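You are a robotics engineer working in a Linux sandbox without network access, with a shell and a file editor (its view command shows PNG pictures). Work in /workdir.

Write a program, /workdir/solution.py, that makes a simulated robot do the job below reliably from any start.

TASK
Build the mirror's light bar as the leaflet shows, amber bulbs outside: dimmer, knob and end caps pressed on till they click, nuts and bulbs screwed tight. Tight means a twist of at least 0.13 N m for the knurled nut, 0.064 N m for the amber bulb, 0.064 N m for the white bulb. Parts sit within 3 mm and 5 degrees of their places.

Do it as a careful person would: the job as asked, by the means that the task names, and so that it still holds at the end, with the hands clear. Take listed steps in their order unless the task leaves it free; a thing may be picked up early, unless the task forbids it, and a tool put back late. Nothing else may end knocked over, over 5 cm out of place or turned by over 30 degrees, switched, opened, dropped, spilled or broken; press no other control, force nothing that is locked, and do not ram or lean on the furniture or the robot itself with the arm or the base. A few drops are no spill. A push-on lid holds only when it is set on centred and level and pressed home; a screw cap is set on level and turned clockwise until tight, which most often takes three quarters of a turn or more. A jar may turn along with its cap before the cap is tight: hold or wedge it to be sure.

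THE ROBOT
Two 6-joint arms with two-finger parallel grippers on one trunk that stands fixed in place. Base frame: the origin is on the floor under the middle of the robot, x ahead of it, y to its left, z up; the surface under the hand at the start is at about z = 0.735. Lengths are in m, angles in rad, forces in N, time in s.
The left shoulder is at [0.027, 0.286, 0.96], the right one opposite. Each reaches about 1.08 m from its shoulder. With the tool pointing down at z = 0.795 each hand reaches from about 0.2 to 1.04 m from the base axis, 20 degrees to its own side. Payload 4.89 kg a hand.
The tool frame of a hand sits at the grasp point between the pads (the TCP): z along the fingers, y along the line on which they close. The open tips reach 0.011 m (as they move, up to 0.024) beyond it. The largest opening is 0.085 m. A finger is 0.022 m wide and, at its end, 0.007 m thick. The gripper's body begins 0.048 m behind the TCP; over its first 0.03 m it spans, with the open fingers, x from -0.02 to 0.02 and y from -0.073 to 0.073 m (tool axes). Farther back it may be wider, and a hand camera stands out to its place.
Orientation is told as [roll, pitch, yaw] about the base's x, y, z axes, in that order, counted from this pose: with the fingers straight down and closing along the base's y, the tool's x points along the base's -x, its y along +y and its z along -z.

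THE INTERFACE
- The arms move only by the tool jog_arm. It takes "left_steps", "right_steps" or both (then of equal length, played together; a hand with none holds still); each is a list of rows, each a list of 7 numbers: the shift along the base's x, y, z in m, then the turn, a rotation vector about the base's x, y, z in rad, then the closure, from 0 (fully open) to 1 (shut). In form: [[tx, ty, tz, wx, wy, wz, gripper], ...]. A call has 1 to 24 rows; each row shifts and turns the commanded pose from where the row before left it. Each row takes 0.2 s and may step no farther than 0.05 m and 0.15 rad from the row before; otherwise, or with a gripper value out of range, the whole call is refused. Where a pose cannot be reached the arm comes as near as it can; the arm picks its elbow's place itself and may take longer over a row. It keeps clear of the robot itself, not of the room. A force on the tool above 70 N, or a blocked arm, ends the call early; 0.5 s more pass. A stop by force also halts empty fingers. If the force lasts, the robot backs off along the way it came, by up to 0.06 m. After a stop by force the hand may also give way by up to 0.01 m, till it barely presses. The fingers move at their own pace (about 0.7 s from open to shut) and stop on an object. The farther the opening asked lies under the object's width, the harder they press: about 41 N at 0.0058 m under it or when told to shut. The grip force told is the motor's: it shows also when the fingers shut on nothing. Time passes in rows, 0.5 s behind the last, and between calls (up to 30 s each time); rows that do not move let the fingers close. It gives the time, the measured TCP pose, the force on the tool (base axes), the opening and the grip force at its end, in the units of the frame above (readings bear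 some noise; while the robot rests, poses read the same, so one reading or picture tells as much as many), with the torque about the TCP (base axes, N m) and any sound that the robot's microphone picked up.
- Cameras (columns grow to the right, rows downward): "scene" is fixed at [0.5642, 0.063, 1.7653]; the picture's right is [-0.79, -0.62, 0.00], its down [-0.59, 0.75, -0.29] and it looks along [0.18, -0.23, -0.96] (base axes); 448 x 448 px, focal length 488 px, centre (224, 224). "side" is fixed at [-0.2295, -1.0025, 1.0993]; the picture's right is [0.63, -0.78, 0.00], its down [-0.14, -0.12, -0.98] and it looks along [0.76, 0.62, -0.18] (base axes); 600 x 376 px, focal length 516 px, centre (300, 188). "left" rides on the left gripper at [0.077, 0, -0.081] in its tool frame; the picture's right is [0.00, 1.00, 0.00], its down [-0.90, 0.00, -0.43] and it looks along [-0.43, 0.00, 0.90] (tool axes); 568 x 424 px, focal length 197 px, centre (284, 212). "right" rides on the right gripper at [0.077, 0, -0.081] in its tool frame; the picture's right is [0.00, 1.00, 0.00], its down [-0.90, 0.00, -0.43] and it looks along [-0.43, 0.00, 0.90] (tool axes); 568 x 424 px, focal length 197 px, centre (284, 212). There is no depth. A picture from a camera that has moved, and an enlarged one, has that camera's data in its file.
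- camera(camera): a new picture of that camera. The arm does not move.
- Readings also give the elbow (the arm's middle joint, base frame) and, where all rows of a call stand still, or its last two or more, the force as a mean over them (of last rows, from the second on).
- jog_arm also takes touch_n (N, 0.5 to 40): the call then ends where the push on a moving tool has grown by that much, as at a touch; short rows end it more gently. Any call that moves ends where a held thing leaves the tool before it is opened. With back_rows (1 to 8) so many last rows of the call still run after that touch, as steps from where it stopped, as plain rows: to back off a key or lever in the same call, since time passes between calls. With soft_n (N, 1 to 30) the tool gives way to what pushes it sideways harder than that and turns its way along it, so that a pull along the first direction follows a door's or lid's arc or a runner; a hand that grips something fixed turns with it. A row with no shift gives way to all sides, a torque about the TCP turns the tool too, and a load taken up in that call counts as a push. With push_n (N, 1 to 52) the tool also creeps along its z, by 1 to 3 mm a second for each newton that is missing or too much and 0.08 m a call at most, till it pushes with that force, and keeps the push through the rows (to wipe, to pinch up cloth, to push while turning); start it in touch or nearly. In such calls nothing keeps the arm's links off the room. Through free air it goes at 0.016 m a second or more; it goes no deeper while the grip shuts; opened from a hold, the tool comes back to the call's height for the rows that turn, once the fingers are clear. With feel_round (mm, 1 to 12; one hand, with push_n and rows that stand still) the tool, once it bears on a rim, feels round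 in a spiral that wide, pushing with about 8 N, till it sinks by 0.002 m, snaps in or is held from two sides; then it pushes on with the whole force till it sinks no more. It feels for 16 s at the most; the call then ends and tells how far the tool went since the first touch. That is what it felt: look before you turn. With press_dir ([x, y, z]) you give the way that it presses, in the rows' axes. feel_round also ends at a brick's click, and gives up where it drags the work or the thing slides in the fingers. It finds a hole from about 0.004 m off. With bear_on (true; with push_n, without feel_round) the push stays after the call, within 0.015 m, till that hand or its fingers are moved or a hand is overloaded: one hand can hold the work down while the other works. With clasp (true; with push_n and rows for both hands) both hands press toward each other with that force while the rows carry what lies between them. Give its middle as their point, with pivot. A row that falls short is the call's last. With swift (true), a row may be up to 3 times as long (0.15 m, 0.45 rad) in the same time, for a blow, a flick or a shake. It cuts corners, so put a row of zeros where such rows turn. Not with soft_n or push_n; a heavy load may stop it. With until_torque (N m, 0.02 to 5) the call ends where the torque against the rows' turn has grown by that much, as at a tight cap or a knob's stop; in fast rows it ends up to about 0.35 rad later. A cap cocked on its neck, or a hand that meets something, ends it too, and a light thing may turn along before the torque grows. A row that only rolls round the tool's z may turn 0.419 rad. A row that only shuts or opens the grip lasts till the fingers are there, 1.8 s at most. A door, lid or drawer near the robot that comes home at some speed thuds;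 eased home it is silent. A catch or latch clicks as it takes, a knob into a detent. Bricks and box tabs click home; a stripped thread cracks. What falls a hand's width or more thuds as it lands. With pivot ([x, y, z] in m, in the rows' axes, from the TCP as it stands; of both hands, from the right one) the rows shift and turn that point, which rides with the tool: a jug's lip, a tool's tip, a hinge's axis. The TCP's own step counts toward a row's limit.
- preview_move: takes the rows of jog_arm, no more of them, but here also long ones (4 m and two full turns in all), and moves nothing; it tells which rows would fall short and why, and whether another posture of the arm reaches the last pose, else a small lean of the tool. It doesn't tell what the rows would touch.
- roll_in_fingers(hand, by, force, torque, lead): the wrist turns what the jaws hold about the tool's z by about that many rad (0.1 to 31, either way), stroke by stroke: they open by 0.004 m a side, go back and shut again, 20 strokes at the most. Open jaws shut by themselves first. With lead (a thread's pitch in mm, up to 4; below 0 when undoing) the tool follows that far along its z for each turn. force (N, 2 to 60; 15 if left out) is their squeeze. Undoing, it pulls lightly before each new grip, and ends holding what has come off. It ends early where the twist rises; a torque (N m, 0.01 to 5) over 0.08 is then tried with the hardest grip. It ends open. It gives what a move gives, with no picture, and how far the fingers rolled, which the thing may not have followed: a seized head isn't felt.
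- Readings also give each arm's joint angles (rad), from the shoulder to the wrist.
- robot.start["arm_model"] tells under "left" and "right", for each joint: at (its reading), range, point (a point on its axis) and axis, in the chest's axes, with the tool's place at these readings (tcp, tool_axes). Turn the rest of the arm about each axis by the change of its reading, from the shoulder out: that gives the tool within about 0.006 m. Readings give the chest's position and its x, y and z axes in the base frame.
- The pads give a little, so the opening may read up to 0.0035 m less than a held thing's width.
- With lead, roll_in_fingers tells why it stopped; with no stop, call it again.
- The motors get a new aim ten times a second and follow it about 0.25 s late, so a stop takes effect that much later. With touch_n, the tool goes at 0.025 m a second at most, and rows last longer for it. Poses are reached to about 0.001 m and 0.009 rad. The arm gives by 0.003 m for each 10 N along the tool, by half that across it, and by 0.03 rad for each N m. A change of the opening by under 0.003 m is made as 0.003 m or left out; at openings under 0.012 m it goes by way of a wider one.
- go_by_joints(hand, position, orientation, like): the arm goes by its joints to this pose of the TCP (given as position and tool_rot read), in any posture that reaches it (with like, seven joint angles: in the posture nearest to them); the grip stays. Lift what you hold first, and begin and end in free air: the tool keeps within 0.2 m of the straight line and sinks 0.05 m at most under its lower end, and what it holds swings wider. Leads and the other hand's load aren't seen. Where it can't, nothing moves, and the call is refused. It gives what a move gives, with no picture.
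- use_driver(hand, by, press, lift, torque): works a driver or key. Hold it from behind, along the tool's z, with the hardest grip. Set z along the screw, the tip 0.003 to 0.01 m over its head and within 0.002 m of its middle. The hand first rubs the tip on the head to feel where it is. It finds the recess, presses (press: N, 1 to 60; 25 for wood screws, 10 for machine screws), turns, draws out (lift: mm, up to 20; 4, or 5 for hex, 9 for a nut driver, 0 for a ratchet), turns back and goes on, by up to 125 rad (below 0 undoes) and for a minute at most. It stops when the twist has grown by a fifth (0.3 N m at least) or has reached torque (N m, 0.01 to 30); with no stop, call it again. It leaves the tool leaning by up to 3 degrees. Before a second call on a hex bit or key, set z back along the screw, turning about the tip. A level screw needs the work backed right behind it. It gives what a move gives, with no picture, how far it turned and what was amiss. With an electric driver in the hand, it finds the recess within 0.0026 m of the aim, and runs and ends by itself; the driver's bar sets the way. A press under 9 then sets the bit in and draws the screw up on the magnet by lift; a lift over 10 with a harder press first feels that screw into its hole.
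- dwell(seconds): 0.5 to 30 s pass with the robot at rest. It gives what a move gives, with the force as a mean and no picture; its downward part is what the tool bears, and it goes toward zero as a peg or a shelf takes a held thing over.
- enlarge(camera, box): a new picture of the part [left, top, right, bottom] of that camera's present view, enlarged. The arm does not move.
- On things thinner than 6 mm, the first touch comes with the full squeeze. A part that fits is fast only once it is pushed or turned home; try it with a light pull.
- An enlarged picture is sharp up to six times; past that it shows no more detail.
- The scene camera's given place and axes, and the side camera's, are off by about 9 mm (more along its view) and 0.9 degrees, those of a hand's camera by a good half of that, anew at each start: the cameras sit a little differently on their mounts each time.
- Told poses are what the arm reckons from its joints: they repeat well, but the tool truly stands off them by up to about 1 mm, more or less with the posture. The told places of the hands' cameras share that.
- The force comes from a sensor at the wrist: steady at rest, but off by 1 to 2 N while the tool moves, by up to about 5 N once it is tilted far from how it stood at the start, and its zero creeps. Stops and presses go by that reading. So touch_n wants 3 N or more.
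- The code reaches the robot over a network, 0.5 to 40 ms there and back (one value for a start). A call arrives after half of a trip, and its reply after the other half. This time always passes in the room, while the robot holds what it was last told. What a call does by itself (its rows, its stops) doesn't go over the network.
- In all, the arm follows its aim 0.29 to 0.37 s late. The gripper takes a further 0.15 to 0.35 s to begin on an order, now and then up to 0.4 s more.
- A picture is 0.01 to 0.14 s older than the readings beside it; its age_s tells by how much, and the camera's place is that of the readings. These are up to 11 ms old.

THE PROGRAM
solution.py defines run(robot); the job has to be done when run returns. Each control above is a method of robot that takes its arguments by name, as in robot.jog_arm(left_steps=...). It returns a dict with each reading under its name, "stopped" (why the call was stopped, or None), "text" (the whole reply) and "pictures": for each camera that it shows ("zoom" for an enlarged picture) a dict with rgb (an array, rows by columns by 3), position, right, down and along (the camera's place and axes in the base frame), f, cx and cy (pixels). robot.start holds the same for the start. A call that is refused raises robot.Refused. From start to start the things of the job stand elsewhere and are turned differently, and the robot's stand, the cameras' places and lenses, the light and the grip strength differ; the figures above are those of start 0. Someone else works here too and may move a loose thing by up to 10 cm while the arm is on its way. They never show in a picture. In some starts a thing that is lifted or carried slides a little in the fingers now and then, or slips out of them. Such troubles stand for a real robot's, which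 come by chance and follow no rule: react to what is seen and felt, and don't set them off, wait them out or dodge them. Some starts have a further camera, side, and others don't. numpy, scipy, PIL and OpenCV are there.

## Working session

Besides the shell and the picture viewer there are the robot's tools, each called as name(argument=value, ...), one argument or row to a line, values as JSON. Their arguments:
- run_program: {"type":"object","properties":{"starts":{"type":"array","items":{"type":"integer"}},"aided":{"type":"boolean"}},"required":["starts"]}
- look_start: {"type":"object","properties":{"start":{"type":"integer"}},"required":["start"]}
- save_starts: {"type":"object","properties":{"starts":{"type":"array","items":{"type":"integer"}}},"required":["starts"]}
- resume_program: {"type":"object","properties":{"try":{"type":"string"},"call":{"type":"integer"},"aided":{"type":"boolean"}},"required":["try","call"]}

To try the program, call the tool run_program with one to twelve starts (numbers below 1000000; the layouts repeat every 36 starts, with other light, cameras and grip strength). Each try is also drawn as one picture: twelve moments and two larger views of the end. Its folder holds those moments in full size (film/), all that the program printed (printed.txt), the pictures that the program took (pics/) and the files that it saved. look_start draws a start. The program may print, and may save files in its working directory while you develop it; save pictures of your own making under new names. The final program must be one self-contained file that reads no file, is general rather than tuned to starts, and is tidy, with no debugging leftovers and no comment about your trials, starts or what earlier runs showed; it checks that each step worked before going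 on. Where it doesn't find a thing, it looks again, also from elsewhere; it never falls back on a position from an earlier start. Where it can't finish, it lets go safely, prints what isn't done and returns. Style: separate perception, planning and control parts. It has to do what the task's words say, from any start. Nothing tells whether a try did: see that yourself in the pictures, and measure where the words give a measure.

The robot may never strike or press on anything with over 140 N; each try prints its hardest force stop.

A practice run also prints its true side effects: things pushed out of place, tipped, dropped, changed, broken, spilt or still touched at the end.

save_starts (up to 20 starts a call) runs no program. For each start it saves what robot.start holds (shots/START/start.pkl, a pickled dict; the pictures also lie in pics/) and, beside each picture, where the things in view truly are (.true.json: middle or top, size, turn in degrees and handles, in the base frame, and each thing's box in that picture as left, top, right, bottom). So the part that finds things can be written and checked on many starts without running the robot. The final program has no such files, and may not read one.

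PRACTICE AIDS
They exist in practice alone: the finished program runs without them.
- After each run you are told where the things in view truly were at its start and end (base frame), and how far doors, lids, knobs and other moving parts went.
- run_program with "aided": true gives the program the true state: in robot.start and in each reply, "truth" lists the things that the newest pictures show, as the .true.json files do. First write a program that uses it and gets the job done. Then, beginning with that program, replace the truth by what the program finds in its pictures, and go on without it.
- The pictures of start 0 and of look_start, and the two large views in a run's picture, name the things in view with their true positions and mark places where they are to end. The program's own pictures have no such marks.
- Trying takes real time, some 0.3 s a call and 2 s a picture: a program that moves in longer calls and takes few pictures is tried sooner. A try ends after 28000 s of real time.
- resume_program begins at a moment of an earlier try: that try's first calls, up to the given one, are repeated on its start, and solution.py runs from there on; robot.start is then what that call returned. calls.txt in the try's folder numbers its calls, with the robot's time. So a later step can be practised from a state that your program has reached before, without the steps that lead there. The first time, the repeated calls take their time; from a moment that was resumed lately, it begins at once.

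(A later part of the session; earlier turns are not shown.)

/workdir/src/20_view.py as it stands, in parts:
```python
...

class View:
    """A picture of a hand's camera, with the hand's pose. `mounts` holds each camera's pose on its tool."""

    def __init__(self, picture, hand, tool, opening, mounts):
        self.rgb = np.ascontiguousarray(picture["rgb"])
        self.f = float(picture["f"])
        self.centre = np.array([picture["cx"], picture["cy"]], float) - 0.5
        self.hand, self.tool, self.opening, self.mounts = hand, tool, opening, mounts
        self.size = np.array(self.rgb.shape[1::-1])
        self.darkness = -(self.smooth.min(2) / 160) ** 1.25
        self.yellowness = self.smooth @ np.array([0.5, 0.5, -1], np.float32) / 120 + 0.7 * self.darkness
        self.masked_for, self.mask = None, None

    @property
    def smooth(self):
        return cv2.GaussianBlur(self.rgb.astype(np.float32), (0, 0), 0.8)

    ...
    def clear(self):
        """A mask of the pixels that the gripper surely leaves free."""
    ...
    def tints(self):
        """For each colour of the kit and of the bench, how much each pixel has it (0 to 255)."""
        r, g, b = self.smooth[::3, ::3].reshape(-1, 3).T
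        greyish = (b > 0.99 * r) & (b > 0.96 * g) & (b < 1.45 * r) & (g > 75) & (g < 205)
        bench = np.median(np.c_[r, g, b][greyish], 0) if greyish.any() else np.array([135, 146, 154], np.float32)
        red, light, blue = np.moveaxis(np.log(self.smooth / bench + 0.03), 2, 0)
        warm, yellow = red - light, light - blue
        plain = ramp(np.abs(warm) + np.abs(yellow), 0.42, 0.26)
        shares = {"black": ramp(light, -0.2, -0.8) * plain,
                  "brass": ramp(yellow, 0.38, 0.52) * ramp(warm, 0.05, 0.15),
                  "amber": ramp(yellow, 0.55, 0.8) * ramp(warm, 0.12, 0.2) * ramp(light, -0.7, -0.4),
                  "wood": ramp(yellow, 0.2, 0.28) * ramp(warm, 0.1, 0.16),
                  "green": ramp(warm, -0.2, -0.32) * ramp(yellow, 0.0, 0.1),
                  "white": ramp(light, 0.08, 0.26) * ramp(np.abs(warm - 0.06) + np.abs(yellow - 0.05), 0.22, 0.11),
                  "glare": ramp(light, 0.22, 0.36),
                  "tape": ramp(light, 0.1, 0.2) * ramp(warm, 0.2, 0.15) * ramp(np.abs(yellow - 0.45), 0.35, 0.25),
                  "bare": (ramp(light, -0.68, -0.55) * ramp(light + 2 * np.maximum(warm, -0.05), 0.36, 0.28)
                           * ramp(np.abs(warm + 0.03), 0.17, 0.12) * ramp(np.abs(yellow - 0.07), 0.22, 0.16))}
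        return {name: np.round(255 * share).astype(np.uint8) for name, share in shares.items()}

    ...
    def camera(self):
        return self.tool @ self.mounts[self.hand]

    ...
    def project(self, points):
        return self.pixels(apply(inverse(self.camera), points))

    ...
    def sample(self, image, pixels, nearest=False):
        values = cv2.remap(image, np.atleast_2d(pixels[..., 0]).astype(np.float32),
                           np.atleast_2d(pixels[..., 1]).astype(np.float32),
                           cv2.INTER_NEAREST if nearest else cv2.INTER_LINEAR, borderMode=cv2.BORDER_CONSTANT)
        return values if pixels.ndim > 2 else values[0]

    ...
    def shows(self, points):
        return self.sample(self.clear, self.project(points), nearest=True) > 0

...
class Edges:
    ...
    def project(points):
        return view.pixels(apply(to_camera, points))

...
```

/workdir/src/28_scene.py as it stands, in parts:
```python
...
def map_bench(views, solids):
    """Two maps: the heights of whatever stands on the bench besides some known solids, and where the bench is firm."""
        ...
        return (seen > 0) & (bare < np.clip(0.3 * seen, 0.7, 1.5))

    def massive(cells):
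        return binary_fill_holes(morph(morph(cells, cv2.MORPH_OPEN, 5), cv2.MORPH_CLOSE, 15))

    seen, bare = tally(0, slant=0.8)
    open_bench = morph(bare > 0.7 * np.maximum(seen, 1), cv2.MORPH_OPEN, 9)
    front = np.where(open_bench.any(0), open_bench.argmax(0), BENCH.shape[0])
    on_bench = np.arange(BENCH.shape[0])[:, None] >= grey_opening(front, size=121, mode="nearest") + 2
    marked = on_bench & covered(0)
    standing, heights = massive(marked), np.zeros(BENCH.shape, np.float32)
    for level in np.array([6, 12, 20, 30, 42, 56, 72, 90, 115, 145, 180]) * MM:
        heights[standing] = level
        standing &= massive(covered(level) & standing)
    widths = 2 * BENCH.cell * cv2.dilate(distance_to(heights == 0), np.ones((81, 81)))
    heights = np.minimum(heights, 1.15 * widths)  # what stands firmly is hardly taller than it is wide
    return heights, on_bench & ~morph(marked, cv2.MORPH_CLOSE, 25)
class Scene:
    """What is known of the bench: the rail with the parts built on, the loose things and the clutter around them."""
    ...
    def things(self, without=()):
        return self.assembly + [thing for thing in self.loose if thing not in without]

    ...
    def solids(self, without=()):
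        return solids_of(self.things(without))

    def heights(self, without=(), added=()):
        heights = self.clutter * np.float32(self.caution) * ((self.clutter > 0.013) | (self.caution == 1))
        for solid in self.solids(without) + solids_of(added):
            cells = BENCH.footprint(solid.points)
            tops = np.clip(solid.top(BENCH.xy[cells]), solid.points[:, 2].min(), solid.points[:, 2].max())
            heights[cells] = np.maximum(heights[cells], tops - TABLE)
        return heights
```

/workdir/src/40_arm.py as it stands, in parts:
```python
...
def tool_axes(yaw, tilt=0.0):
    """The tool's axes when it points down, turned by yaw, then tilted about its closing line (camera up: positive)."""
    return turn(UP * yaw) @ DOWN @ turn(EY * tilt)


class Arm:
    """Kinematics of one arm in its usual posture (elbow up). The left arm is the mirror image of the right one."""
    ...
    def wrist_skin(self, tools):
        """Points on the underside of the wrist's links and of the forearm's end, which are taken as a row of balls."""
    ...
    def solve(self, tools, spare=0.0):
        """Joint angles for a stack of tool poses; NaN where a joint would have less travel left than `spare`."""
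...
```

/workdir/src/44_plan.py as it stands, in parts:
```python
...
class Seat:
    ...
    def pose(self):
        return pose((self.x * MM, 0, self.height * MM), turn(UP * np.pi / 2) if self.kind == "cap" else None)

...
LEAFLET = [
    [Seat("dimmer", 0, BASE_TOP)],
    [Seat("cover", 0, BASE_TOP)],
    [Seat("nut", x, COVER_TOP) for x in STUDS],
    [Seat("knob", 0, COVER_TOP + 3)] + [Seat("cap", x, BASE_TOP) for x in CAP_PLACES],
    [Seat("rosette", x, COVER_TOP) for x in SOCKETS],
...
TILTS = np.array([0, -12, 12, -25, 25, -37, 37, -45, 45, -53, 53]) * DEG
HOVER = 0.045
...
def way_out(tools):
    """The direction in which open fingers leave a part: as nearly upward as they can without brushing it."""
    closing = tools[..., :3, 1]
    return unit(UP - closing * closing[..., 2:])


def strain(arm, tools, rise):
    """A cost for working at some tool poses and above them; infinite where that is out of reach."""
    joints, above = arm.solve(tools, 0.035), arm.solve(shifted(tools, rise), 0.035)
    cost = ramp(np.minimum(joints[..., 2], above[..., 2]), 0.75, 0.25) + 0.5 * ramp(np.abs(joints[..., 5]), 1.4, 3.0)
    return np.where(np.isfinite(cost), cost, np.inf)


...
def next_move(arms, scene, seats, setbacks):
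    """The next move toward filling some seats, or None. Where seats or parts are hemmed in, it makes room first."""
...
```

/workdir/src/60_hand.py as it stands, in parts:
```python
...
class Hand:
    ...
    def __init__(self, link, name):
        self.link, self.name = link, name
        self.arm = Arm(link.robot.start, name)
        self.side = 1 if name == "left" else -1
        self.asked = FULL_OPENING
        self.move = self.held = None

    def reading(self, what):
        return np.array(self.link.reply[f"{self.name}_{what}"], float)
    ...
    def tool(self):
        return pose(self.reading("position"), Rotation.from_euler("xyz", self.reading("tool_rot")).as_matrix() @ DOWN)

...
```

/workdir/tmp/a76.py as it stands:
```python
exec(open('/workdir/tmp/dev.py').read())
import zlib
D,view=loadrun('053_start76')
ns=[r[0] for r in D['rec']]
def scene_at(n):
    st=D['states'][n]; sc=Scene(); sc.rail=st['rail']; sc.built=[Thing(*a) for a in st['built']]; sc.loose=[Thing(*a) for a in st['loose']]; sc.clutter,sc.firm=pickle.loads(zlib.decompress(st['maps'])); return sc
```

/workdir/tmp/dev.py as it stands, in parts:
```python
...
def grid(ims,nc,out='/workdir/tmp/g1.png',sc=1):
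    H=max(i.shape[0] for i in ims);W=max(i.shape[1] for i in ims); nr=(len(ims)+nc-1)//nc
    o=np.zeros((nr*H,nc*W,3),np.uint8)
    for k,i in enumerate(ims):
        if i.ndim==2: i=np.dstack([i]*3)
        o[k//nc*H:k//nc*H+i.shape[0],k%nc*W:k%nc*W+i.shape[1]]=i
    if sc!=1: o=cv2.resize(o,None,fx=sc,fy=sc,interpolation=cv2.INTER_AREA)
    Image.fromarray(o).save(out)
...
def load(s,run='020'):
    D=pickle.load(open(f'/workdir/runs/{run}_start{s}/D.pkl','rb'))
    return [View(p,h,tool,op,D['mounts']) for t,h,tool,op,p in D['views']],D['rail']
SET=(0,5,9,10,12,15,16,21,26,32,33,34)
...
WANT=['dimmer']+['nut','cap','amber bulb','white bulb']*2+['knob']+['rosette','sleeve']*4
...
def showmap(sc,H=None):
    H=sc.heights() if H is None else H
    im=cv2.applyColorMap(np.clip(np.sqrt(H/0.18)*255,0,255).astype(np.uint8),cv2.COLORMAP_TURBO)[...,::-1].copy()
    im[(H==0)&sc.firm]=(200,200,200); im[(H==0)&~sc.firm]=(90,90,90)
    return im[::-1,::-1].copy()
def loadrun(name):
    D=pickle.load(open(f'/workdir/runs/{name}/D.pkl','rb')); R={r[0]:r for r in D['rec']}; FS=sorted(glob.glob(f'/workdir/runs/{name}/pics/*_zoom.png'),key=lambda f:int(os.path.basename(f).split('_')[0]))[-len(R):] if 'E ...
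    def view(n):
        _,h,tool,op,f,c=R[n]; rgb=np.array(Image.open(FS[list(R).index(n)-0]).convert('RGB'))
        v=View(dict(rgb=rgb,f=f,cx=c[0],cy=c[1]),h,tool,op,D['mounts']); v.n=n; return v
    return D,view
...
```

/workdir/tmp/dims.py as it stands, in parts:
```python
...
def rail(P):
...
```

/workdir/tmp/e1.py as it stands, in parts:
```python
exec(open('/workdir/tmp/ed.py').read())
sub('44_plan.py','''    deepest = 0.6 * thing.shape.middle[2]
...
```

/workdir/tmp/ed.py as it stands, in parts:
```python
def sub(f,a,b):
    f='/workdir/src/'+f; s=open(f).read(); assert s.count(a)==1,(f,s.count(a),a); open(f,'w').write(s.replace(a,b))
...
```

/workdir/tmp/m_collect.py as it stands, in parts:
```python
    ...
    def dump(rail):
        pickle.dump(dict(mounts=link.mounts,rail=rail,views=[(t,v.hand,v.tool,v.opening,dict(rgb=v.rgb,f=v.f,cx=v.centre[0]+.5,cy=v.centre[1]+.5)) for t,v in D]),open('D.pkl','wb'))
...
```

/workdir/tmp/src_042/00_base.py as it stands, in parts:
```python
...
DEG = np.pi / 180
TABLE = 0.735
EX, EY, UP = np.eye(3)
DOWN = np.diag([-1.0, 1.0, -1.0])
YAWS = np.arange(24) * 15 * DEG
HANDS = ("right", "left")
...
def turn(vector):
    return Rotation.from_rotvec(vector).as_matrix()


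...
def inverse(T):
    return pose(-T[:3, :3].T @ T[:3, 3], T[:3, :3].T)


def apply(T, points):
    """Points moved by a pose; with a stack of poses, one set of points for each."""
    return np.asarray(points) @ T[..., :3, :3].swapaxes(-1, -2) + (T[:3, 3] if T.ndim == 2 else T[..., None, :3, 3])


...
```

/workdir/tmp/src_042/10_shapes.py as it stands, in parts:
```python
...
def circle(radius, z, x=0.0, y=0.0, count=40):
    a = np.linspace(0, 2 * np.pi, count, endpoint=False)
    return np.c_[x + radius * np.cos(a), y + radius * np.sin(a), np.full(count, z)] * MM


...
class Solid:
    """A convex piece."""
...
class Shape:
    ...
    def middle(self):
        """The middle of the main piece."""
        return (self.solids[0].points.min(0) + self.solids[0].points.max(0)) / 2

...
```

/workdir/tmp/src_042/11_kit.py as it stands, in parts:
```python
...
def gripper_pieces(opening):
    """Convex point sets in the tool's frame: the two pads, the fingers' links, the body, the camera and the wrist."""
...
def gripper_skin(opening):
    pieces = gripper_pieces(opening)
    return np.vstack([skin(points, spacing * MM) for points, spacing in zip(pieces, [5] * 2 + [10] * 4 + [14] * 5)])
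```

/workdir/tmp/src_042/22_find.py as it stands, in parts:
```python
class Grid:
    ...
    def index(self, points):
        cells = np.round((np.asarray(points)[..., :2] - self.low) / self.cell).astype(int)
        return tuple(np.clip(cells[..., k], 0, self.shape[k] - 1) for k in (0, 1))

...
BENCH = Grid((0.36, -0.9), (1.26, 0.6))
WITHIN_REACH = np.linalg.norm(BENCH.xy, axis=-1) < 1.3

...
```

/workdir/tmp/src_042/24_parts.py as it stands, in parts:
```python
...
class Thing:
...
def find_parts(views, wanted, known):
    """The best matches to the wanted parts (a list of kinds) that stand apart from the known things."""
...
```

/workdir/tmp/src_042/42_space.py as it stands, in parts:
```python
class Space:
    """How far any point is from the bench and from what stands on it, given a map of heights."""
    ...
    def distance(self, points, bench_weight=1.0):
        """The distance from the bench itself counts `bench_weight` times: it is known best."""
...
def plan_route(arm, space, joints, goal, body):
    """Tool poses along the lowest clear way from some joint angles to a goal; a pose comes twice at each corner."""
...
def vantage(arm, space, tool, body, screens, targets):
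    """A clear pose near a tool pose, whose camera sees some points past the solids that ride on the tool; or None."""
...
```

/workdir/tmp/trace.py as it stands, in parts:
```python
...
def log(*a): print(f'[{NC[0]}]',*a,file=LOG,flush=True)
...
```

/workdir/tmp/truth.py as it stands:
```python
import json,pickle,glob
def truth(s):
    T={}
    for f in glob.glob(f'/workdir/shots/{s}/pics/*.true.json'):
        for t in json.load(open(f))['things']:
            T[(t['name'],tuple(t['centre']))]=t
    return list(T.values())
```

View /workdir/tmp/g1.png

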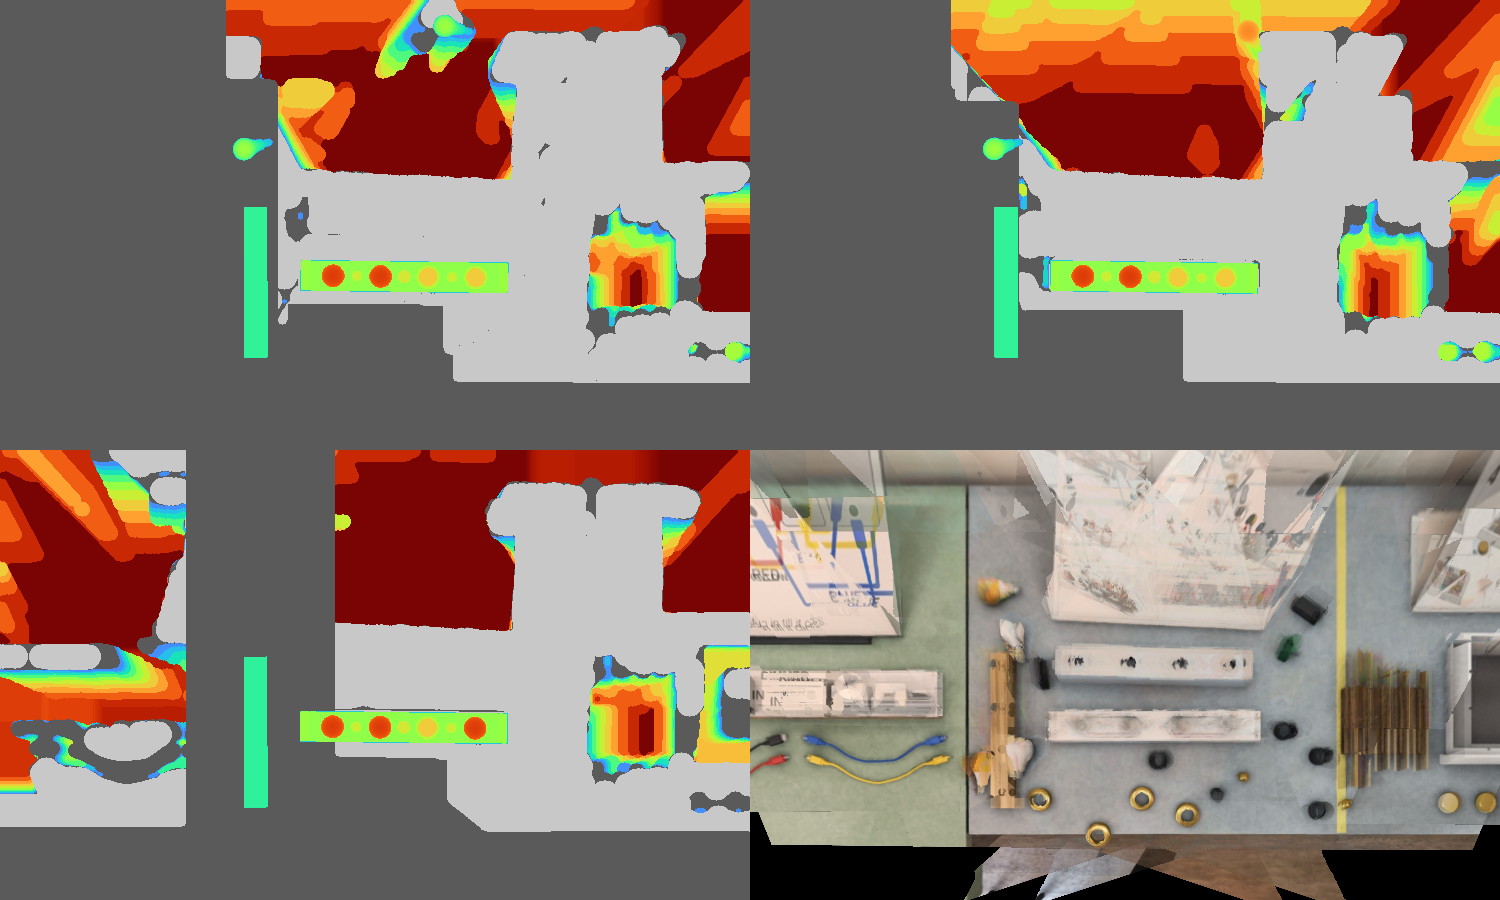

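```bash
cd /workdir && cat > tmp/c1.py <<'E'
exec(open('/workdir/tmp/dev.py').read())
import zlib, multiprocessing as mp
cv2.setNumThreads(1)
def job(name):
    try:
        D,view=loadrun(name); view(D['rec'][0][0])
    except Exception as e: return []
    ks=[k for k in sorted(D['states']) if D['states'][k]['rail'] is not None]
    if not ks or 0 not in D['states']: return []
    out=[]; rail=D['states'][ks[0]]['rail']
    xs,ys=np.meshgrid(np.arange(-0.2,0.13,0.005),np.arange(-0.36,0.36,0.005))
    keep=(np.abs(xs)>0.06)|(np.abs(ys)>0.24)
    P=np.c_[xs[keep]+rail[0,3],ys[keep]+rail[1,3],np.full(keep.sum(),TABLE)]
    ns=[r[0] for r in D['rec']]
    for n in ns[:20]+ns[20::4]:
        v=view(n); ok=v.shows(P)&(apply(inverse(v.camera),P)[:,2]>0.03)
        ref=None
        if ok.sum()>400:
            c=v.sample(v.smooth,v.project(P[ok])); L=np.log(c+1); f=np.c_[L[:,0]-L[:,1],L[:,1]-L[:,2],L[:,1]*0.15]
            s=f[::max(len(f)//300,1)]; d=np.linalg.norm(s[:,None]-f[None],axis=-1); m=(d<0.03).sum(1).argmax(); sel=np.linalg.norm(f-s[m],axis=1)<0.045
            if sel.mean()>0.35: ref=np.median(c[sel],0)
        out.append((name,n,v.hand,ref,v.smooth[::6,::6].astype(np.uint8),v.clear[::6,::6]>0,v.camera))
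    return out
names=[os.path.basename(os.path.dirname(f)) for f in sorted(glob.glob('runs/0[3-5]*/D.pkl'))]
R=[r for o in mp.Pool(2).imap(job,names) for r in o]
pickle.dump(R,open('tmp/cast.pkl','wb')); print(len(names),len({r[0] for r in R}),len(R))
E
time python3 tmp/c1.py
cat > tmp/c2.py <<'E'
import pickle,numpy as np
R=pickle.load(open('/workdir/tmp/cast.pkl','rb'))
def ch(c): L=np.log(c); return np.stack([L[...,0]-L[...,1],L[...,1]-L[...,2],L[...,1]],-1)
def old(im,*a):
    r,g,b=im.reshape(-1,3).T.astype(float)
    s=(b>0.99*r)&(b>0.96*g)&(b<1.45*r)&(g>75)&(g<205)
    return np.median(np.c_[r,g,b][s],0) if s.any() else np.array([135,146,154.])
E
cat > tmp/c3.py <<'E'
exec(open('/workdir/tmp/c2.py').read())
np.set_printoptions(precision=3,suppress=True,linewidth=170)
G=[r for r in R if r[3] is not None]
T=np.array([ch(r[3]) for r in G]); O=np.array([ch(old(r[4])) for r in G])
print(len(G)); 
for k,nm in enumerate(('warm','yellow','light')): print(nm,np.percentile(T[:,k],[0,0.2,1,5,50,95,99,99.8,100]))
print('g',np.exp(np.percentile(T[:,2],[0,0.2,1,5,50,95,99,99.8,100])))
from collections import defaultdict
d=defaultdict(list)
for r,t,o in zip(G,T,O): d[(r[0],r[2])].append(np.r_[t,o-t])
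rows=sorted(d.items(),key=lambda kv:-np.mean(np.array(kv[1])[:,:2].sum(1)))
for k,v in rows[:10]+rows[-4:]:
    v=np.array(v); print(k,len(v),np.median(v[:,:3],0),'sd',v[:,:3].std(0),'err',np.median(v[:,3:],0))
M=np.array([np.median(np.array(v)[:,:2],0) for k,v in rows]); print(M.mean(0),M.std(0),np.corrcoef(M.T)[0,1])
E
python3 tmp/c3.py
```

```text
73 70 3189
2902
warm [-0.249 -0.246 -0.145 -0.117 -0.075 -0.024 -0.002  0.044  0.051]
yellow [-0.13  -0.129 -0.098 -0.083 -0.045 -0.     0.019  0.028  0.058]
light [4.501 4.569 4.709 4.838 5.028 5.202 5.293 5.425 5.534]
g [ 90.116  96.431 110.927 126.204 152.601 181.596 198.987 226.977 253.029]
('053_start76', 'left') 18 [0.044 0.026 5.038] sd [0.003 0.004 0.075] err [-0.12  -0.078 -0.147]
('043_start39', 'left') 5 [0.012 0.001 5.122] sd [0.001 0.002 0.056] err [-0.012 -0.005 -0.159]
('043_start103', 'right') 35 [-0.029  0.016  4.929] sd [0.011 0.011 0.131] err [-0.003 -0.001 -0.016]
('046_start96', 'right') 29 [-0.014  0.001  5.07 ] sd [0.003 0.003 0.077] err [-0.002 -0.001 -0.021]
('049_start96', 'right') 16 [-0.016  0.001  5.065] sd [0.002 0.002 0.074] err [-0.001 -0.001 -0.037]
('034_start49', 'left') 9 [-0.03  -0.004  4.98 ] sd [0.001 0.003 0.043] err [ 0.001  0.002 -0.03 ]
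('034_start50', 'left') 19 [-0.03  -0.013  5.043] sd [0.012 0.007 0.093] err [-0.002  0.    -0.032]
('035_start51', 'right') 29 [-0.029 -0.008  5.063] sd [0.002 0.003 0.076] err [-0.001  0.    -0.026]
('034_start68', 'left') 11 [-0.044  0.006  4.999] sd [0.003 0.003 0.065] err [-0.004 -0.001 -0.053]
('034_start47', 'right') 31 [-0.023 -0.018  5.047] sd [0.006 0.006 0.087] err [-0.001 -0.    -0.025]
('044_start43', 'left') 10 [-0.137 -0.097  5.074] sd [0.004 0.005 0.055] err [ 0.005  0.006 -0.018]
('033_start3', 'left') 7 [-0.145 -0.094  4.92 ] sd [0.004 0.003 0.052] err [0.005 0.005 0.014]
('033_start9', 'left') 15 [-0.166 -0.092  5.105] sd [0.002 0.002 0.058] err [ 0.005  0.005 -0.024]
('035_start70', 'left') 13 [-0.246 -0.128  5.037] sd [0.003 0.003 0.055] err [0.001 0.02  0.062]
[-0.075 -0.046] [0.034 0.026] 0.8103186420657019
real	1m37.353s
user	2m38.706s
sys	0m4.896s
```

```bash
cd /workdir && grep -n "\.rgb\|View(" src/*.py; cat tmp/ed.py; cat > tmp/c4.py <<'E'
exec(open('/workdir/tmp/dev.py').read())
exec(open('/workdir/tmp/c2.py').read())
G=[r for r in R if r[3] is not None]
G.sort(key=lambda r:r[3][1])
sel=G[:8]+G[-24:]
for r in sel[::3]: print(r[0],r[1],r[2],r[3].round(),old(r[4]).round())
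grid([cv2.resize(r[4],None,fx=1.8,fy=1.8) for r in sel],8)
st=pickle.load(open('shots/0/start.pkl','rb')); arm=Arm(st,'right')
for ang in (-30,-15,0,15):
    best=0
    for d in np.arange(0.9,1.3,0.005):
        p=np.r_[0.027+d*np.cos(ang*DEG),-0.286+d*np.sin(ang*DEG),TABLE+0.02]
        T=np.array([pose(p,turn(UP*y)@turn(EX*r*DEG)@tool_axes(0,t)) for y in YAWS for r in (0,-28,28) for t in TILTS])
        if np.isfinite(strain(arm,T,HOVER*way_out(T))).any(): best=d
    print(ang,best)
print(arm.base)
E
python3 tmp/c4.py
```

```text
src/20_view.py:15:        self.rgb = np.ascontiguousarray(picture["rgb"])
src/20_view.py:19:        self.size = np.array(self.rgb.shape[1::-1])
src/20_view.py:26:        return cv2.GaussianBlur(self.rgb.astype(np.float32), (0, 0), 0.8)
src/20_view.py:34:            self.masked_for, self.mask = mount, np.ones(self.rgb.shape[:2], np.uint8)
src/60_hand.py:165:        return View(picture, self.name, self.tool, self.opening, self.link.mounts)
def sub(f,a,b):
    f='/workdir/src/'+f; s=open(f).read(); assert s.count(a)==1,(f,s.count(a),a); open(f,'w').write(s.replace(a,b))
def rep(f,start,end,b):
    """replace from start marker up to (not including) end marker"""
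    f='/workdir/src/'+f; s=open(f).read(); assert s.count(start)==1,(f,s.count(start),start); i=s.index(start); j=s.index(end,i+1) if end else len(s); open(f,'w').write(s[:i]+b+s[j:])
043_start103 327 right [90. 90. 85.] [117. 122. 120.]
033_start4 43 right [92. 96. 97.] [107. 114. 120.]
044_start42 220 right [94. 97. 96.] [103. 107. 108.]
045_start84 11 right [198. 203. 208.] [129. 142. 150.]
039_start61 20 left [204. 209. 209.] [128. 139. 143.]
043_start39 9 right [206. 209. 210.] [125. 133. 137.]
033_start3 9 right [215. 215. 218.] [121. 131. 139.]
046_start95 80 right [209. 219. 226.] [141. 152. 158.]
031_start27 80 right [222. 225. 227.] [135. 144. 148.]
044_start41 80 right [227. 228. 232.] [133. 141. 149.]
034_start48 22 left [239. 237. 239.] [143. 153. 160.]
-30 1.1550000000000002
-15 1.12
0 1.0850000000000002
15 1.0500000000000003
[ 0.0599 -0.4199  0.9601]
```

View /workdir/tmp/g1.png

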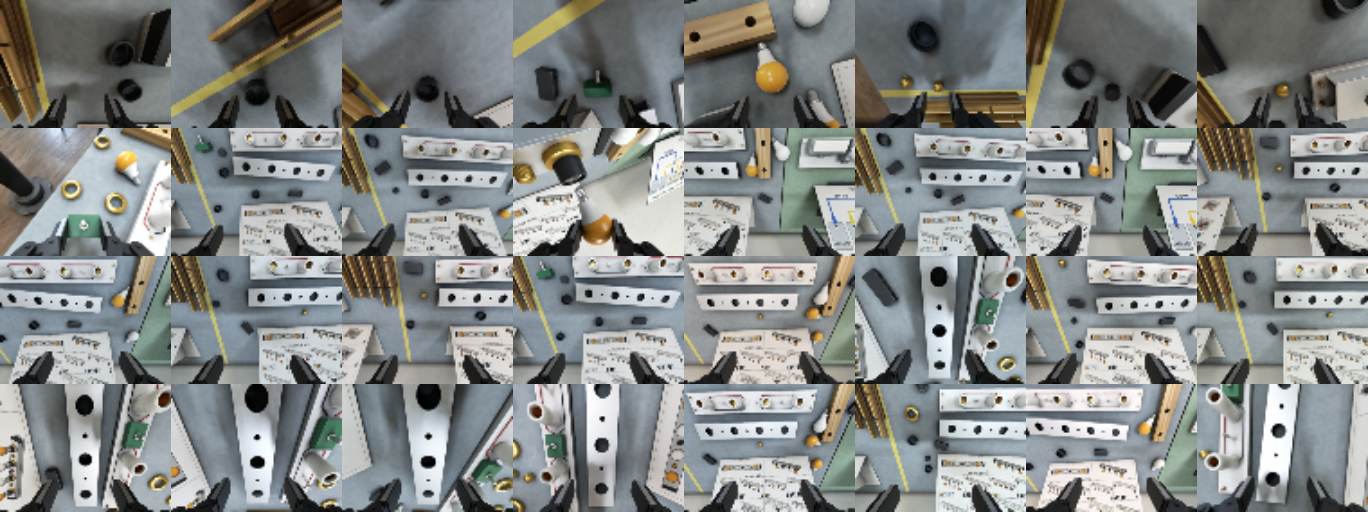

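```bash
cd /workdir && cp -r src tmp/src_052 && cat > tmp/e.py <<'E'
exec(open('/workdir/tmp/ed.py').read())
sub('20_view.py','''

class View:
    """A picture of a hand's camera, with the hand's pose. `mounts` holds each camera's pose on its tool."""

    def __init__(self, picture, hand, tool, opening, mounts):
        self.rgb = np.ascontiguousarray(picture["rgb"])
''','''BENCH_COLOUR = np.array([135, 146, 154], np.float32)


def white_balance(rgb):
    """Gains that undo a camera's colour cast, from a picture whose commonest greyish thing is the bench."""
    colours = cv2.GaussianBlur(rgb.astype(np.float32), (0, 0), 2)[::8, ::8].reshape(-1, 3)
    light, casts = colours[:, 1], np.log((colours + 1) / BENCH_COLOUR)
    casts -= casts[:, 1:2]
    casts = casts[(light > 75) & (light < 205) & (np.abs(casts).max(1) < 0.3) & (np.abs(casts.sum(1)) < 0.25)]
    alike = np.abs(casts[::10, None] - casts).max(2) < 0.03
    return np.exp(-np.median(casts[alike[alike.sum(1).argmax()]], 0))


class View:
    """A picture of a hand's camera, with the hand's pose. `mounts` holds each camera's pose on its tool."""

    def __init__(self, picture, gains, hand, tool, opening, mounts):
        self.rgb, self.gains = np.ascontiguousarray(picture["rgb"]), gains
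''')
sub('20_view.py','cv2.GaussianBlur(self.rgb.astype(np.float32), (0, 0), 0.8)','cv2.GaussianBlur(self.rgb * self.gains, (0, 0), 0.8)')
sub('20_view.py','if greyish.any() else np.array([135, 146, 154], np.float32)','if greyish.any() else BENCH_COLOUR')
sub('60_hand.py','''        self.move = self.held = None

''','''        self.move = self.held = self.gains = None

''')
sub('60_hand.py','''        return View(picture, self.name,''','''        if self.gains is None:  # the first look is down at the middle of the bench
            self.gains = white_balance(picture["rgb"])
        return View(picture, self.gains, self.name,''')
sub('22_find.py','WITHIN_REACH = np.linalg.norm(BENCH.xy, axis=-1) < 1.3',"WITHIN_REACH = np.linalg.norm(np.abs(BENCH.xy) - (0.06, 0.42), axis=-1) < 1.11  # of the nearer arm's first joint")
sub('28_scene.py','''    on_bench = np''','''    front = np.minimum(front, np.median(front) + 60)  # where no bench shows, something may well stand on it
    on_bench = np''')
E
python3 tmp/e.py
python3 - <<'E'
s=open('/workdir/tmp/dev.py').read()
s=s.replace("return [View(p,h,tool,op,D['mounts']) for t,h,tool,op,p in D['views']],D['rail']","G_={}\n    for t,h,tool,op,p in D['views']:\n        if h not in G_: G_[h]=white_balance(p['rgb'])\n    return [View(p,G_[h],h,tool,op,D['mounts']) for t,h,tool,op,p in D['views']],D['rail']")
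s=s.replace("        v=View(dict(rgb=rgb,f=f,cx=c[0],cy=c[1]),h,tool,op,D['mounts'])","        first=[r[1] for r in D['rec']].index(h); gains=white_balance(np.array(Image.open(FS[first]).convert('RGB')))\n        v=View(dict(rgb=rgb,f=f,cx=c[0],cy=c[1]),gains,h,tool,op,D['mounts'])")
open('/workdir/tmp/dev.py','w').write(s)
E
cat > tmp/c5.py <<'E'
exec(open('/workdir/tmp/dev.py').read())
exec(open('/workdir/tmp/c2.py').read())
from collections import defaultdict
d=defaultdict(list)
for r in R:
    if r[3] is not None: d[(r[0],r[2])].append(ch(r[3])[:2])
errs=[]; rng=np.random.default_rng(0); worst=[]
for (name,h),v in d.items():
    D=pickle.load(open(f'runs/{name}/D.pkl','rb')); FS=sorted(glob.glob(f'runs/{name}/pics/*_zoom.png'),key=lambda f:int(os.path.basename(f).split('_')[0]))
    rgb=np.array(Image.open(FS[[r[1] for r in D['rec']].index(h)]).convert('RGB'))
    t=np.median(v,0); g=white_balance(rgb); assert g.dtype==np.float32
    e=ch(BENCH_COLOUR/g)[:2]-t; errs.append(e)
    for cast in ((1.16,1,0.88),(0.84,1,1.12),(1.08,1,1.06),(0.93,1,0.93)):
        for ex in (0.8,1.15):
            c=np.array(cast,np.float32)*g; g2=white_balance(np.clip(rgb*c*ex,0,255).astype(np.uint8)); worst.append((np.abs(np.log(g2*c/g)).max(),name,h,cast,ex))
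errs=np.array(errs); print(len(errs),errs.mean(0),errs.std(0),np.abs(errs).max(0))
worst.sort(reverse=True); print(len(worst),sum(w[0]>0.03 for w in worst)); [print(w) for w in worst[:8]]
E
python3 tmp/c5.py
```

```text
140 [0.0022 0.0025] [0.0015 0.0019] [0.0055 0.008 ]
1120 10
(np.float32(0.1629976), '035_start52', 'right', (0.93, 1, 0.93), 1.15)
(np.float32(0.16241583), '035_start52', 'right', (0.84, 1, 1.12), 1.15)
(np.float32(0.16125698), '035_start52', 'right', (1.08, 1, 1.06), 1.15)
(np.float32(0.15368134), '031_start31', 'left', (0.93, 1, 0.93), 1.15)
(np.float32(0.15083653), '031_start31', 'left', (0.84, 1, 1.12), 1.15)
(np.float32(0.14911963), '031_start31', 'left', (1.08, 1, 1.06), 1.15)
(np.float32(0.14721665), '035_start51', 'left', (0.93, 1, 0.93), 1.15)
(np.float32(0.14664488), '035_start51', 'left', (0.84, 1, 1.12), 1.15)
```

```bash
cd /workdir && cat > tmp/e.py <<'E'
exec(open('/workdir/tmp/ed.py').read())
sub('20_view.py','(light > 75) & (light < 205) & (np.abs(casts)','(light > 75) & (light < 230) & (np.abs(casts)')
E
python3 tmp/e.py; python3 tmp/c5.py; python3 tmp/a1.py; cat > tmp/a2.py <<'E'
exec(open('/workdir/tmp/a76.py').read())
ims=[]
for rng,n in (((0,40),53),((474,518),521),((521,565),600),((600,641),600)):
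    views=[view(k) for k in ns if rng[0]<k<=rng[1]]
    sc=scene_at(n); sc.loose=[t for t in sc.loose if t.kind in('rack','cover')]
    if n==600 and rng[0]==521: sc.built=sc.built[:-1]
    w=WANT if n==53 else ['white bulb','amber bulb']
    sc.loose+=find_parts(views,w,sc.things()); print([(t.kind,t.middle[:2].round(3).tolist(),round(float(t.merit),2)) for t in sc.loose if 'bulb' in t.kind],len(sc.loose))
    sc.clutter,sc.firm=map_bench(views,sc.solids()); ims.append(showmap(sc))
grid(ims,2)
E
python3 tmp/a2.py
```

```text
140 [0.0023 0.0025] [0.0016 0.0019] [0.0067 0.008 ]
1120 0
(np.float32(0.012680496), '031_start35', 'right', (0.84, 1, 1.12), 1.15)
(np.float32(0.005254862), '033_start9', 'right', (0.84, 1, 1.12), 1.15)
(np.float32(0.0045336084), '035_start51', 'left', (0.84, 1, 1.12), 1.15)
(np.float32(0.0045027537), '034_start49', 'left', (0.93, 1, 0.93), 1.15)
(np.float32(0.0038281032), '034_start49', 'left', (1.16, 1, 0.88), 0.8)
(np.float32(0.0037910512), '042_start71', 'left', (0.84, 1, 1.12), 1.15)
(np.float32(0.0037738308), '036_start55', 'right', (1.16, 1, 0.88), 1.15)
(np.float32(0.003550181), '031_start35', 'left', (0.84, 1, 1.12), 1.15)
guess [0.888  0.068  0.7584] [0.9266 0.2483 0.2823] False 0.9708375930786133
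[0.8883 0.0704 0.7584] [0.8993 0.3339 0.2823] 0.9375795920542677 0.9926625490188599 False
[0.888  0.0703 0.759 ] [0.8949 0.3314 0.2988] 0.9297180396160872 0.9929550886154175 False
blobs [[ 0.752  0.38   0.797]
 [ 0.882  0.068  0.767]
 [ 1.008  0.462  0.815]
 [ 1.016  0.402  0.809]
 [ 1.066  0.512  0.761]
 [ 0.906 -0.402  0.755]]
guess [0.89   0.07   0.7584] [0.9266 0.2483 0.2823] False 0.9874509572982788
[0.888  0.0708 0.7584] [0.8999 0.3324 0.2823] 0.9022992652293729 0.9951988458633423 False
[0.8878 0.0707 0.7587] [0.8922 0.3323 0.3058] 0.8977626616443838 0.9935361742973328 False
blobs [[0.884 0.07  0.761]
 [0.654 0.042 0.767]
 [0.752 0.38  0.797]
 [0.64  0.082 0.821]
 [1.008 0.462 0.815]
 [0.792 0.236 0.749]]
[('white bulb', [0.888, 0.071], 0.9), ('amber bulb', [0.632, 0.142], 0.86), ('white bulb', [0.662, 0.042], 0.73), ('amber bulb', [0.96, 0.114], 0.69)] 20
[('white bulb', [0.888, 0.071], 0.89), ('amber bulb', [0.96, 0.114], 0.67)] 3
[('white bulb', [0.888, 0.071], 0.87), ('amber bulb', [0.96, 0.114], 0.7)] 3
[('white bulb', [0.888, 0.07], 0.94)] 2
```

View /workdir/tmp/g1.png

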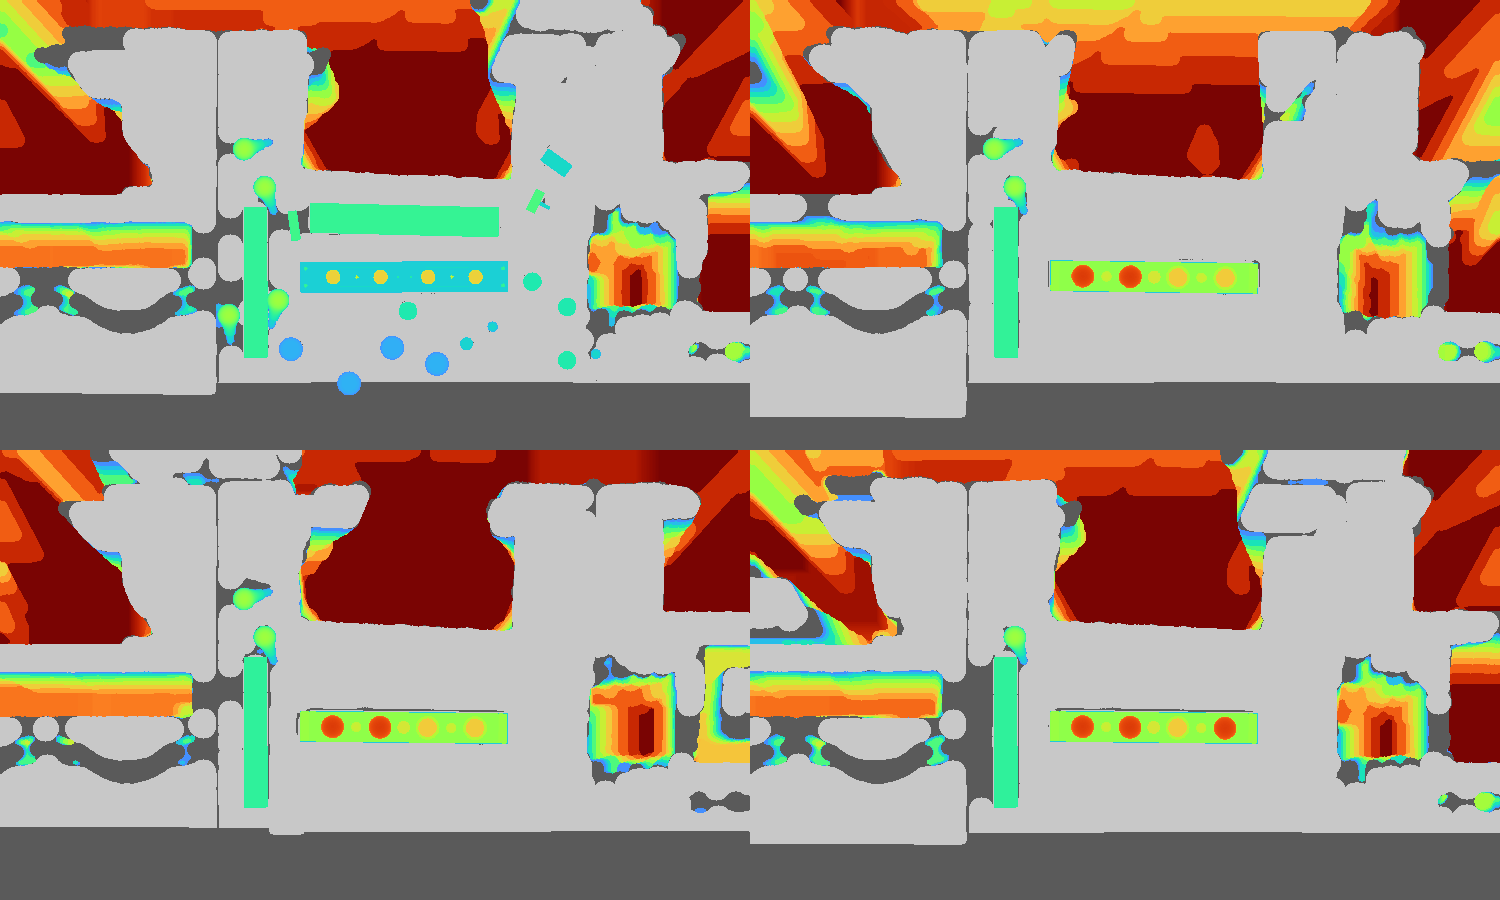

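```bash
cd /workdir && cat > tmp/a3.py <<'E'
exec(open('/workdir/tmp/a76.py').read())
st=pickle.load(open('shots/4/start.pkl','rb')); arms={h:Arm(st,h) for h in HANDS}
sc=scene_at(471); seats=[s for s in LEAFLET[-1] if (s.kind,s.x) in D['states'][471]['open']]
m=next_move(arms,sc,seats,0); th=m.thing; tool=th.pose@m.grasp
body=gripper_skin(round(m.opening,3)); screens=[Solid(p) for p in gripper_pieces(m.opening)[:7]]
place=vantage(arms[m.hand],Space(sc.heights()),tool,body,screens,th.samples)
print(m.hand,place[:3,3],place[:3,2])
views=[view(k) for k in ns if 474<k<=518]; s2=scene_at(471); s2.loose=[t for t in s2.loose if t.kind!='white bulb']; s2.clutter,s2.firm=map_bench(views,s2.solids())
for nm,s in (('old',sc),('new',s2)):
    sp=Space(s.heights()); P=np.vstack([apply(place,body),arms[m.hand].wrist_skin(place[None])[0]]); d=sp.distance(P); print(nm,d.min(),P[d.argmin()],(d<0).sum())
E
python3 tmp/a3.py
cat > tmp/r1.py <<'E'
exec(open('/workdir/tmp/dev.py').read())
import zlib, multiprocessing as mp
cv2.setNumThreads(1)
def job(name):
    try: D,view=loadrun(name); view(D['rec'][0][0])
    except Exception: return ''
    if 0 not in D['states']: return ''
    log=open(f'runs/{name}/log.txt').read(); n0=int(re.search(r'\[(\d+)\] SURVEY',log).group(1))
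    old=[float(x) for x in re.findall(r':(\d\.\d\d)',re.search(r'SURVEY.*',log).group(0))]
    k=sorted(D['states'])[1]; st=D['states'][k]
    views=[view(r[0]) for r in D['rec'] if r[0]<=n0]
    sc=Scene(); sc.rail=st['rail']; sc.loose=[Thing(*a) for a in st['loose'] if a[0] in('rack','cover')]
    F=find_parts(views,WANT,sc.things()); O=[Thing(*a) for a in st['loose'] if a[0] not in('rack','cover')]
    bad=[]
    for o in O:
        f=min((f for f in F if f.kind==o.kind),key=lambda f:np.linalg.norm(f.middle-o.middle),default=None)
        if f is None or np.linalg.norm(f.middle-o.middle)>0.002 or (o.kind not in('sleeve',) and f.pose[:3,2]@o.pose[:3,2]<0.9): bad.append((o.kind,round(float(o.merit),2),f and (round(float(np.linalg.norm(f.middle-o.middle))*1000,1),round(float(f.pose[:3,2]@o.pose[:3,2]),1),round(float(f.merit),2))))
    return f'{name} n={len(F)} min old {min(old):.2f} new {min(f.merit for f in F):.2f} mean {np.mean(old[2:]):.2f} {np.mean([f.merit for f in F]):.2f} {bad}'
names=[os.path.basename(os.path.dirname(f)) for f in sorted(glob.glob('runs/04[3-6]*/D.pkl'))]+['035_start70','033_start9']
for r in mp.Pool(2).imap(job,names): print(r,flush=True)
E
timeout 560 python3 tmp/r1.py
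```

```text
left [0.9478 0.133  0.7916] [ 0.3009 -0.5212 -0.7986]
old 0.016609614734859317 [0.9744 0.145  0.7694] 0
new 0.016609614734859317 [0.9744 0.145  0.7694] 0
043_start103 n=18 min old 0.55 new 0.55 mean 0.83 0.83 [('white bulb', 0.62, (2.1, 1.0, 0.66)), ('dimmer', 0.83, (77.9, -0.0, 0.84))]
043_start125 n=17 min old 0.58 new 0.58 mean 0.81 0.81 [('dimmer', 0.83, (378.9, -0.0, 0.83))]
043_start36 n=18 min old 0.64 new 0.64 mean 0.80 0.79 [('dimmer', 0.77, (72.0, -0.0, 0.77))]
043_start37 n=18 min old 0.65 new 0.67 mean 0.80 0.80 [('dimmer', 0.65, (72.5, 0.9, 0.67))]
043_start38 n=18 min old 0.56 new 0.56 mean 0.81 0.81 [('dimmer', 0.8, (211.2, -0.0, 0.79))]
043_start39 n=18 min old 0.72 new 0.70 mean 0.86 0.85 [('dimmer', 0.78, (244.6, -0.0, 0.79))]
044_start40 n=18 min old 0.68 new 0.69 mean 0.78 0.78 [('dimmer', 0.8, (471.5, 0.7, 0.8))]
044_start41 n=18 min old 0.46 new 0.47 mean 0.84 0.84 [('dimmer', 0.8, (627.7, 0.0, 0.79))]
044_start42 n=18 min old 0.62 new 0.62 mean 0.83 0.83 [('dimmer', 0.91, (411.4, 0.9, 0.91))]
044_start43 n=18 min old 0.60 new 0.62 mean 0.83 0.83 [('dimmer', 0.77, (150.9, 0.0, 0.77))]
044_start45 n=18 min old 0.63 new 0.62 mean 0.80 0.80 [('dimmer', 0.84, (78.0, 0.0, 0.84))]
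044_start46 n=18 min old 0.48 new 0.44 mean 0.78 0.77 [('nut', 0.48, (2.1, -0.0, 0.44)), ('dimmer', 0.86, (366.1, 0.9, 0.86))]
045_start83 n=18 min old 0.59 new 0.59 mean 0.81 0.81 [('dimmer', 0.71, (74.0, -0.0, 0.72))]
045_start84 n=18 min old 0.57 new 0.61 mean 0.78 0.78 [('dimmer', 0.75, (300.1, -0.0, 0.75))]
045_start85 n=18 min old 0.67 new 0.68 mean 0.81 0.82 [('dimmer', 0.8, (290.0, -0.0, 0.79))]
045_start86 n=18 min old 0.55 new 0.55 mean 0.85 0.85 [('dimmer', 0.81, (394.7, 0.0, 0.83))]
045_start90 n=18 min old 0.58 new 0.57 mean 0.85 0.85 [('dimmer', 0.81, (348.5, -0.5, 0.81))]
045_start91 n=18 min old 0.57 new 0.57 mean 0.81 0.81 [('dimmer', 0.73, (298.0, -0.0, 0.75))]
```

```bash
cd /workdir && cat >> tmp/a3.py <<'E'
arm=arms['left']; j0=arm.solve(pose((0.42,0.57,1.08),DOWN)); sp0=Space(sc.heights()); sp1=Space(s2.heights())
route=plan_route(arm,sp0,j0,place,body); print(len(route))
for k,T in enumerate(route):
    if k<12: continue
    P=apply(T,body); W=arm.wrist_skin(T[None])[0]; d0=sp0.distance(P); d1=sp1.distance(P); w1=sp1.distance(W)
    print(k+1,T[:3,3].round(3),'old',round(d0.min(),3),'new',round(d1.min(),3),P[d1.argmin()].round(3),'wrist',round(w1.min(),3),W[w1.argmin()].round(3))
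route=plan_route(arm,sp1,j0,place,body); print(len(route),np.array([T[:3,3] for T in route])[-10:])
E
python3 tmp/a3.py
```

```text
left [0.9478 0.133  0.7916] [ 0.3009 -0.5212 -0.7986]
old 0.016609614734859317 [0.9744 0.145  0.7694] 0
new 0.016609614734859317 [0.9744 0.145  0.7694] 0
23
13 [0.828 0.427 0.986] old 0.219 new 0.065 [0.87  0.424 0.979] wrist 0.292 [0.742 0.472 1.148]
14 [0.852 0.4   0.969] old 0.201 new 0.043 [0.887 0.401 0.959] wrist 0.255 [0.72  0.441 1.107]
15 [0.874 0.372 0.95 ] old 0.183 new 0.021 [0.854 0.378 0.92 ] wrist 0.228 [0.74  0.423 1.084]
16 [0.893 0.341 0.931] old 0.163 new 0.003 [0.928 0.346 0.919] wrist 0.196 [0.722 0.404 1.05 ]
17 [0.91  0.309 0.91 ] old 0.143 new 0.006 [0.888 0.31  0.882] wrist 0.168 [0.738 0.383 1.024]
18 [0.924 0.276 0.888] old 0.122 new 0.007 [0.878 0.352 0.921] wrist 0.133 [0.874 0.371 1.049]
19 [0.934 0.241 0.865] old 0.101 new 0.004 [0.919 0.327 0.902] wrist 0.107 [0.885 0.344 1.023]
20 [0.942 0.206 0.841] old 0.079 new 0.02 [0.913 0.305 0.898] wrist 0.089 [0.874 0.343 0.995]
21 [0.947 0.17  0.817] old 0.057 new 0.038 [0.91  0.275 0.877] wrist 0.059 [0.837 0.388 0.943]
22 [0.948 0.133 0.792] old 0.017 new 0.017 [0.974 0.145 0.769] wrist 0.023 [0.846 0.396 0.912]
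23 [0.948 0.133 0.792] old 0.017 new 0.017 [0.974 0.145 0.769] wrist 0.023 [0.846 0.396 0.912]
25 [[0.8974 0.3158 0.9564]
 [0.9137 0.2816 0.9373]
 [0.927  0.2459 0.9172]
 [0.9372 0.2091 0.8962]
 [0.9442 0.1714 0.8743]
 [0.9478 0.133  0.8516]
 [0.9478 0.133  0.8516]
 [0.9484 0.133  0.8216]
 [0.9478 0.133  0.7916]
 [0.9478 0.133  0.7916]]
```

```bash
cd /workdir && cat > tmp/a4.py <<'E'
exec(open('/workdir/tmp/a76.py').read())
vs=[view(k) for k in ns if 474<k<=518 and D['rec'][ns.index(k)][1]=='left']
print([(v.n,v.camera[:3,3].round(2).tolist()) for v in vs])
ims=[]
for v in vs[1:5]+vs[5:7]:
    im=v.rgb.copy()
    for z,c in ((0,(255,0,0)),(0.09,(0,200,0)),(0.18,(0,0,255))):
        for x in (0.885,0.935):
            for y in np.arange(0.3,0.5,0.01):
                q=v.project(np.array([[x,y,TABLE+z]]))[0].astype(int); cv2.circle(im,tuple(map(int,q)),1,c,-1)
    ims.append(im)
ims=ims[:5]+[cv2.resize(np.array(Image.open('runs/053_start76/pics/000_side.png').convert('RGB')),(568,356))]
grid(ims,3)
E
python3 tmp/a4.py
```

```text
[(492, [0.53, 0.07, 1.09]), (494, [0.52, 0.35, 1.09]), (496, [0.59, 0.55, 1.09]), (498, [0.71, 0.33, 1.08]), (500, [0.66, 0.07, 1.08]), (502, [0.71, -0.2, 1.01]), (504, [0.64, -0.11, 1.01]), (506, [0.7, -0.07, 1.01]), (508, [0.6, -0.08, 0.98])]
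```

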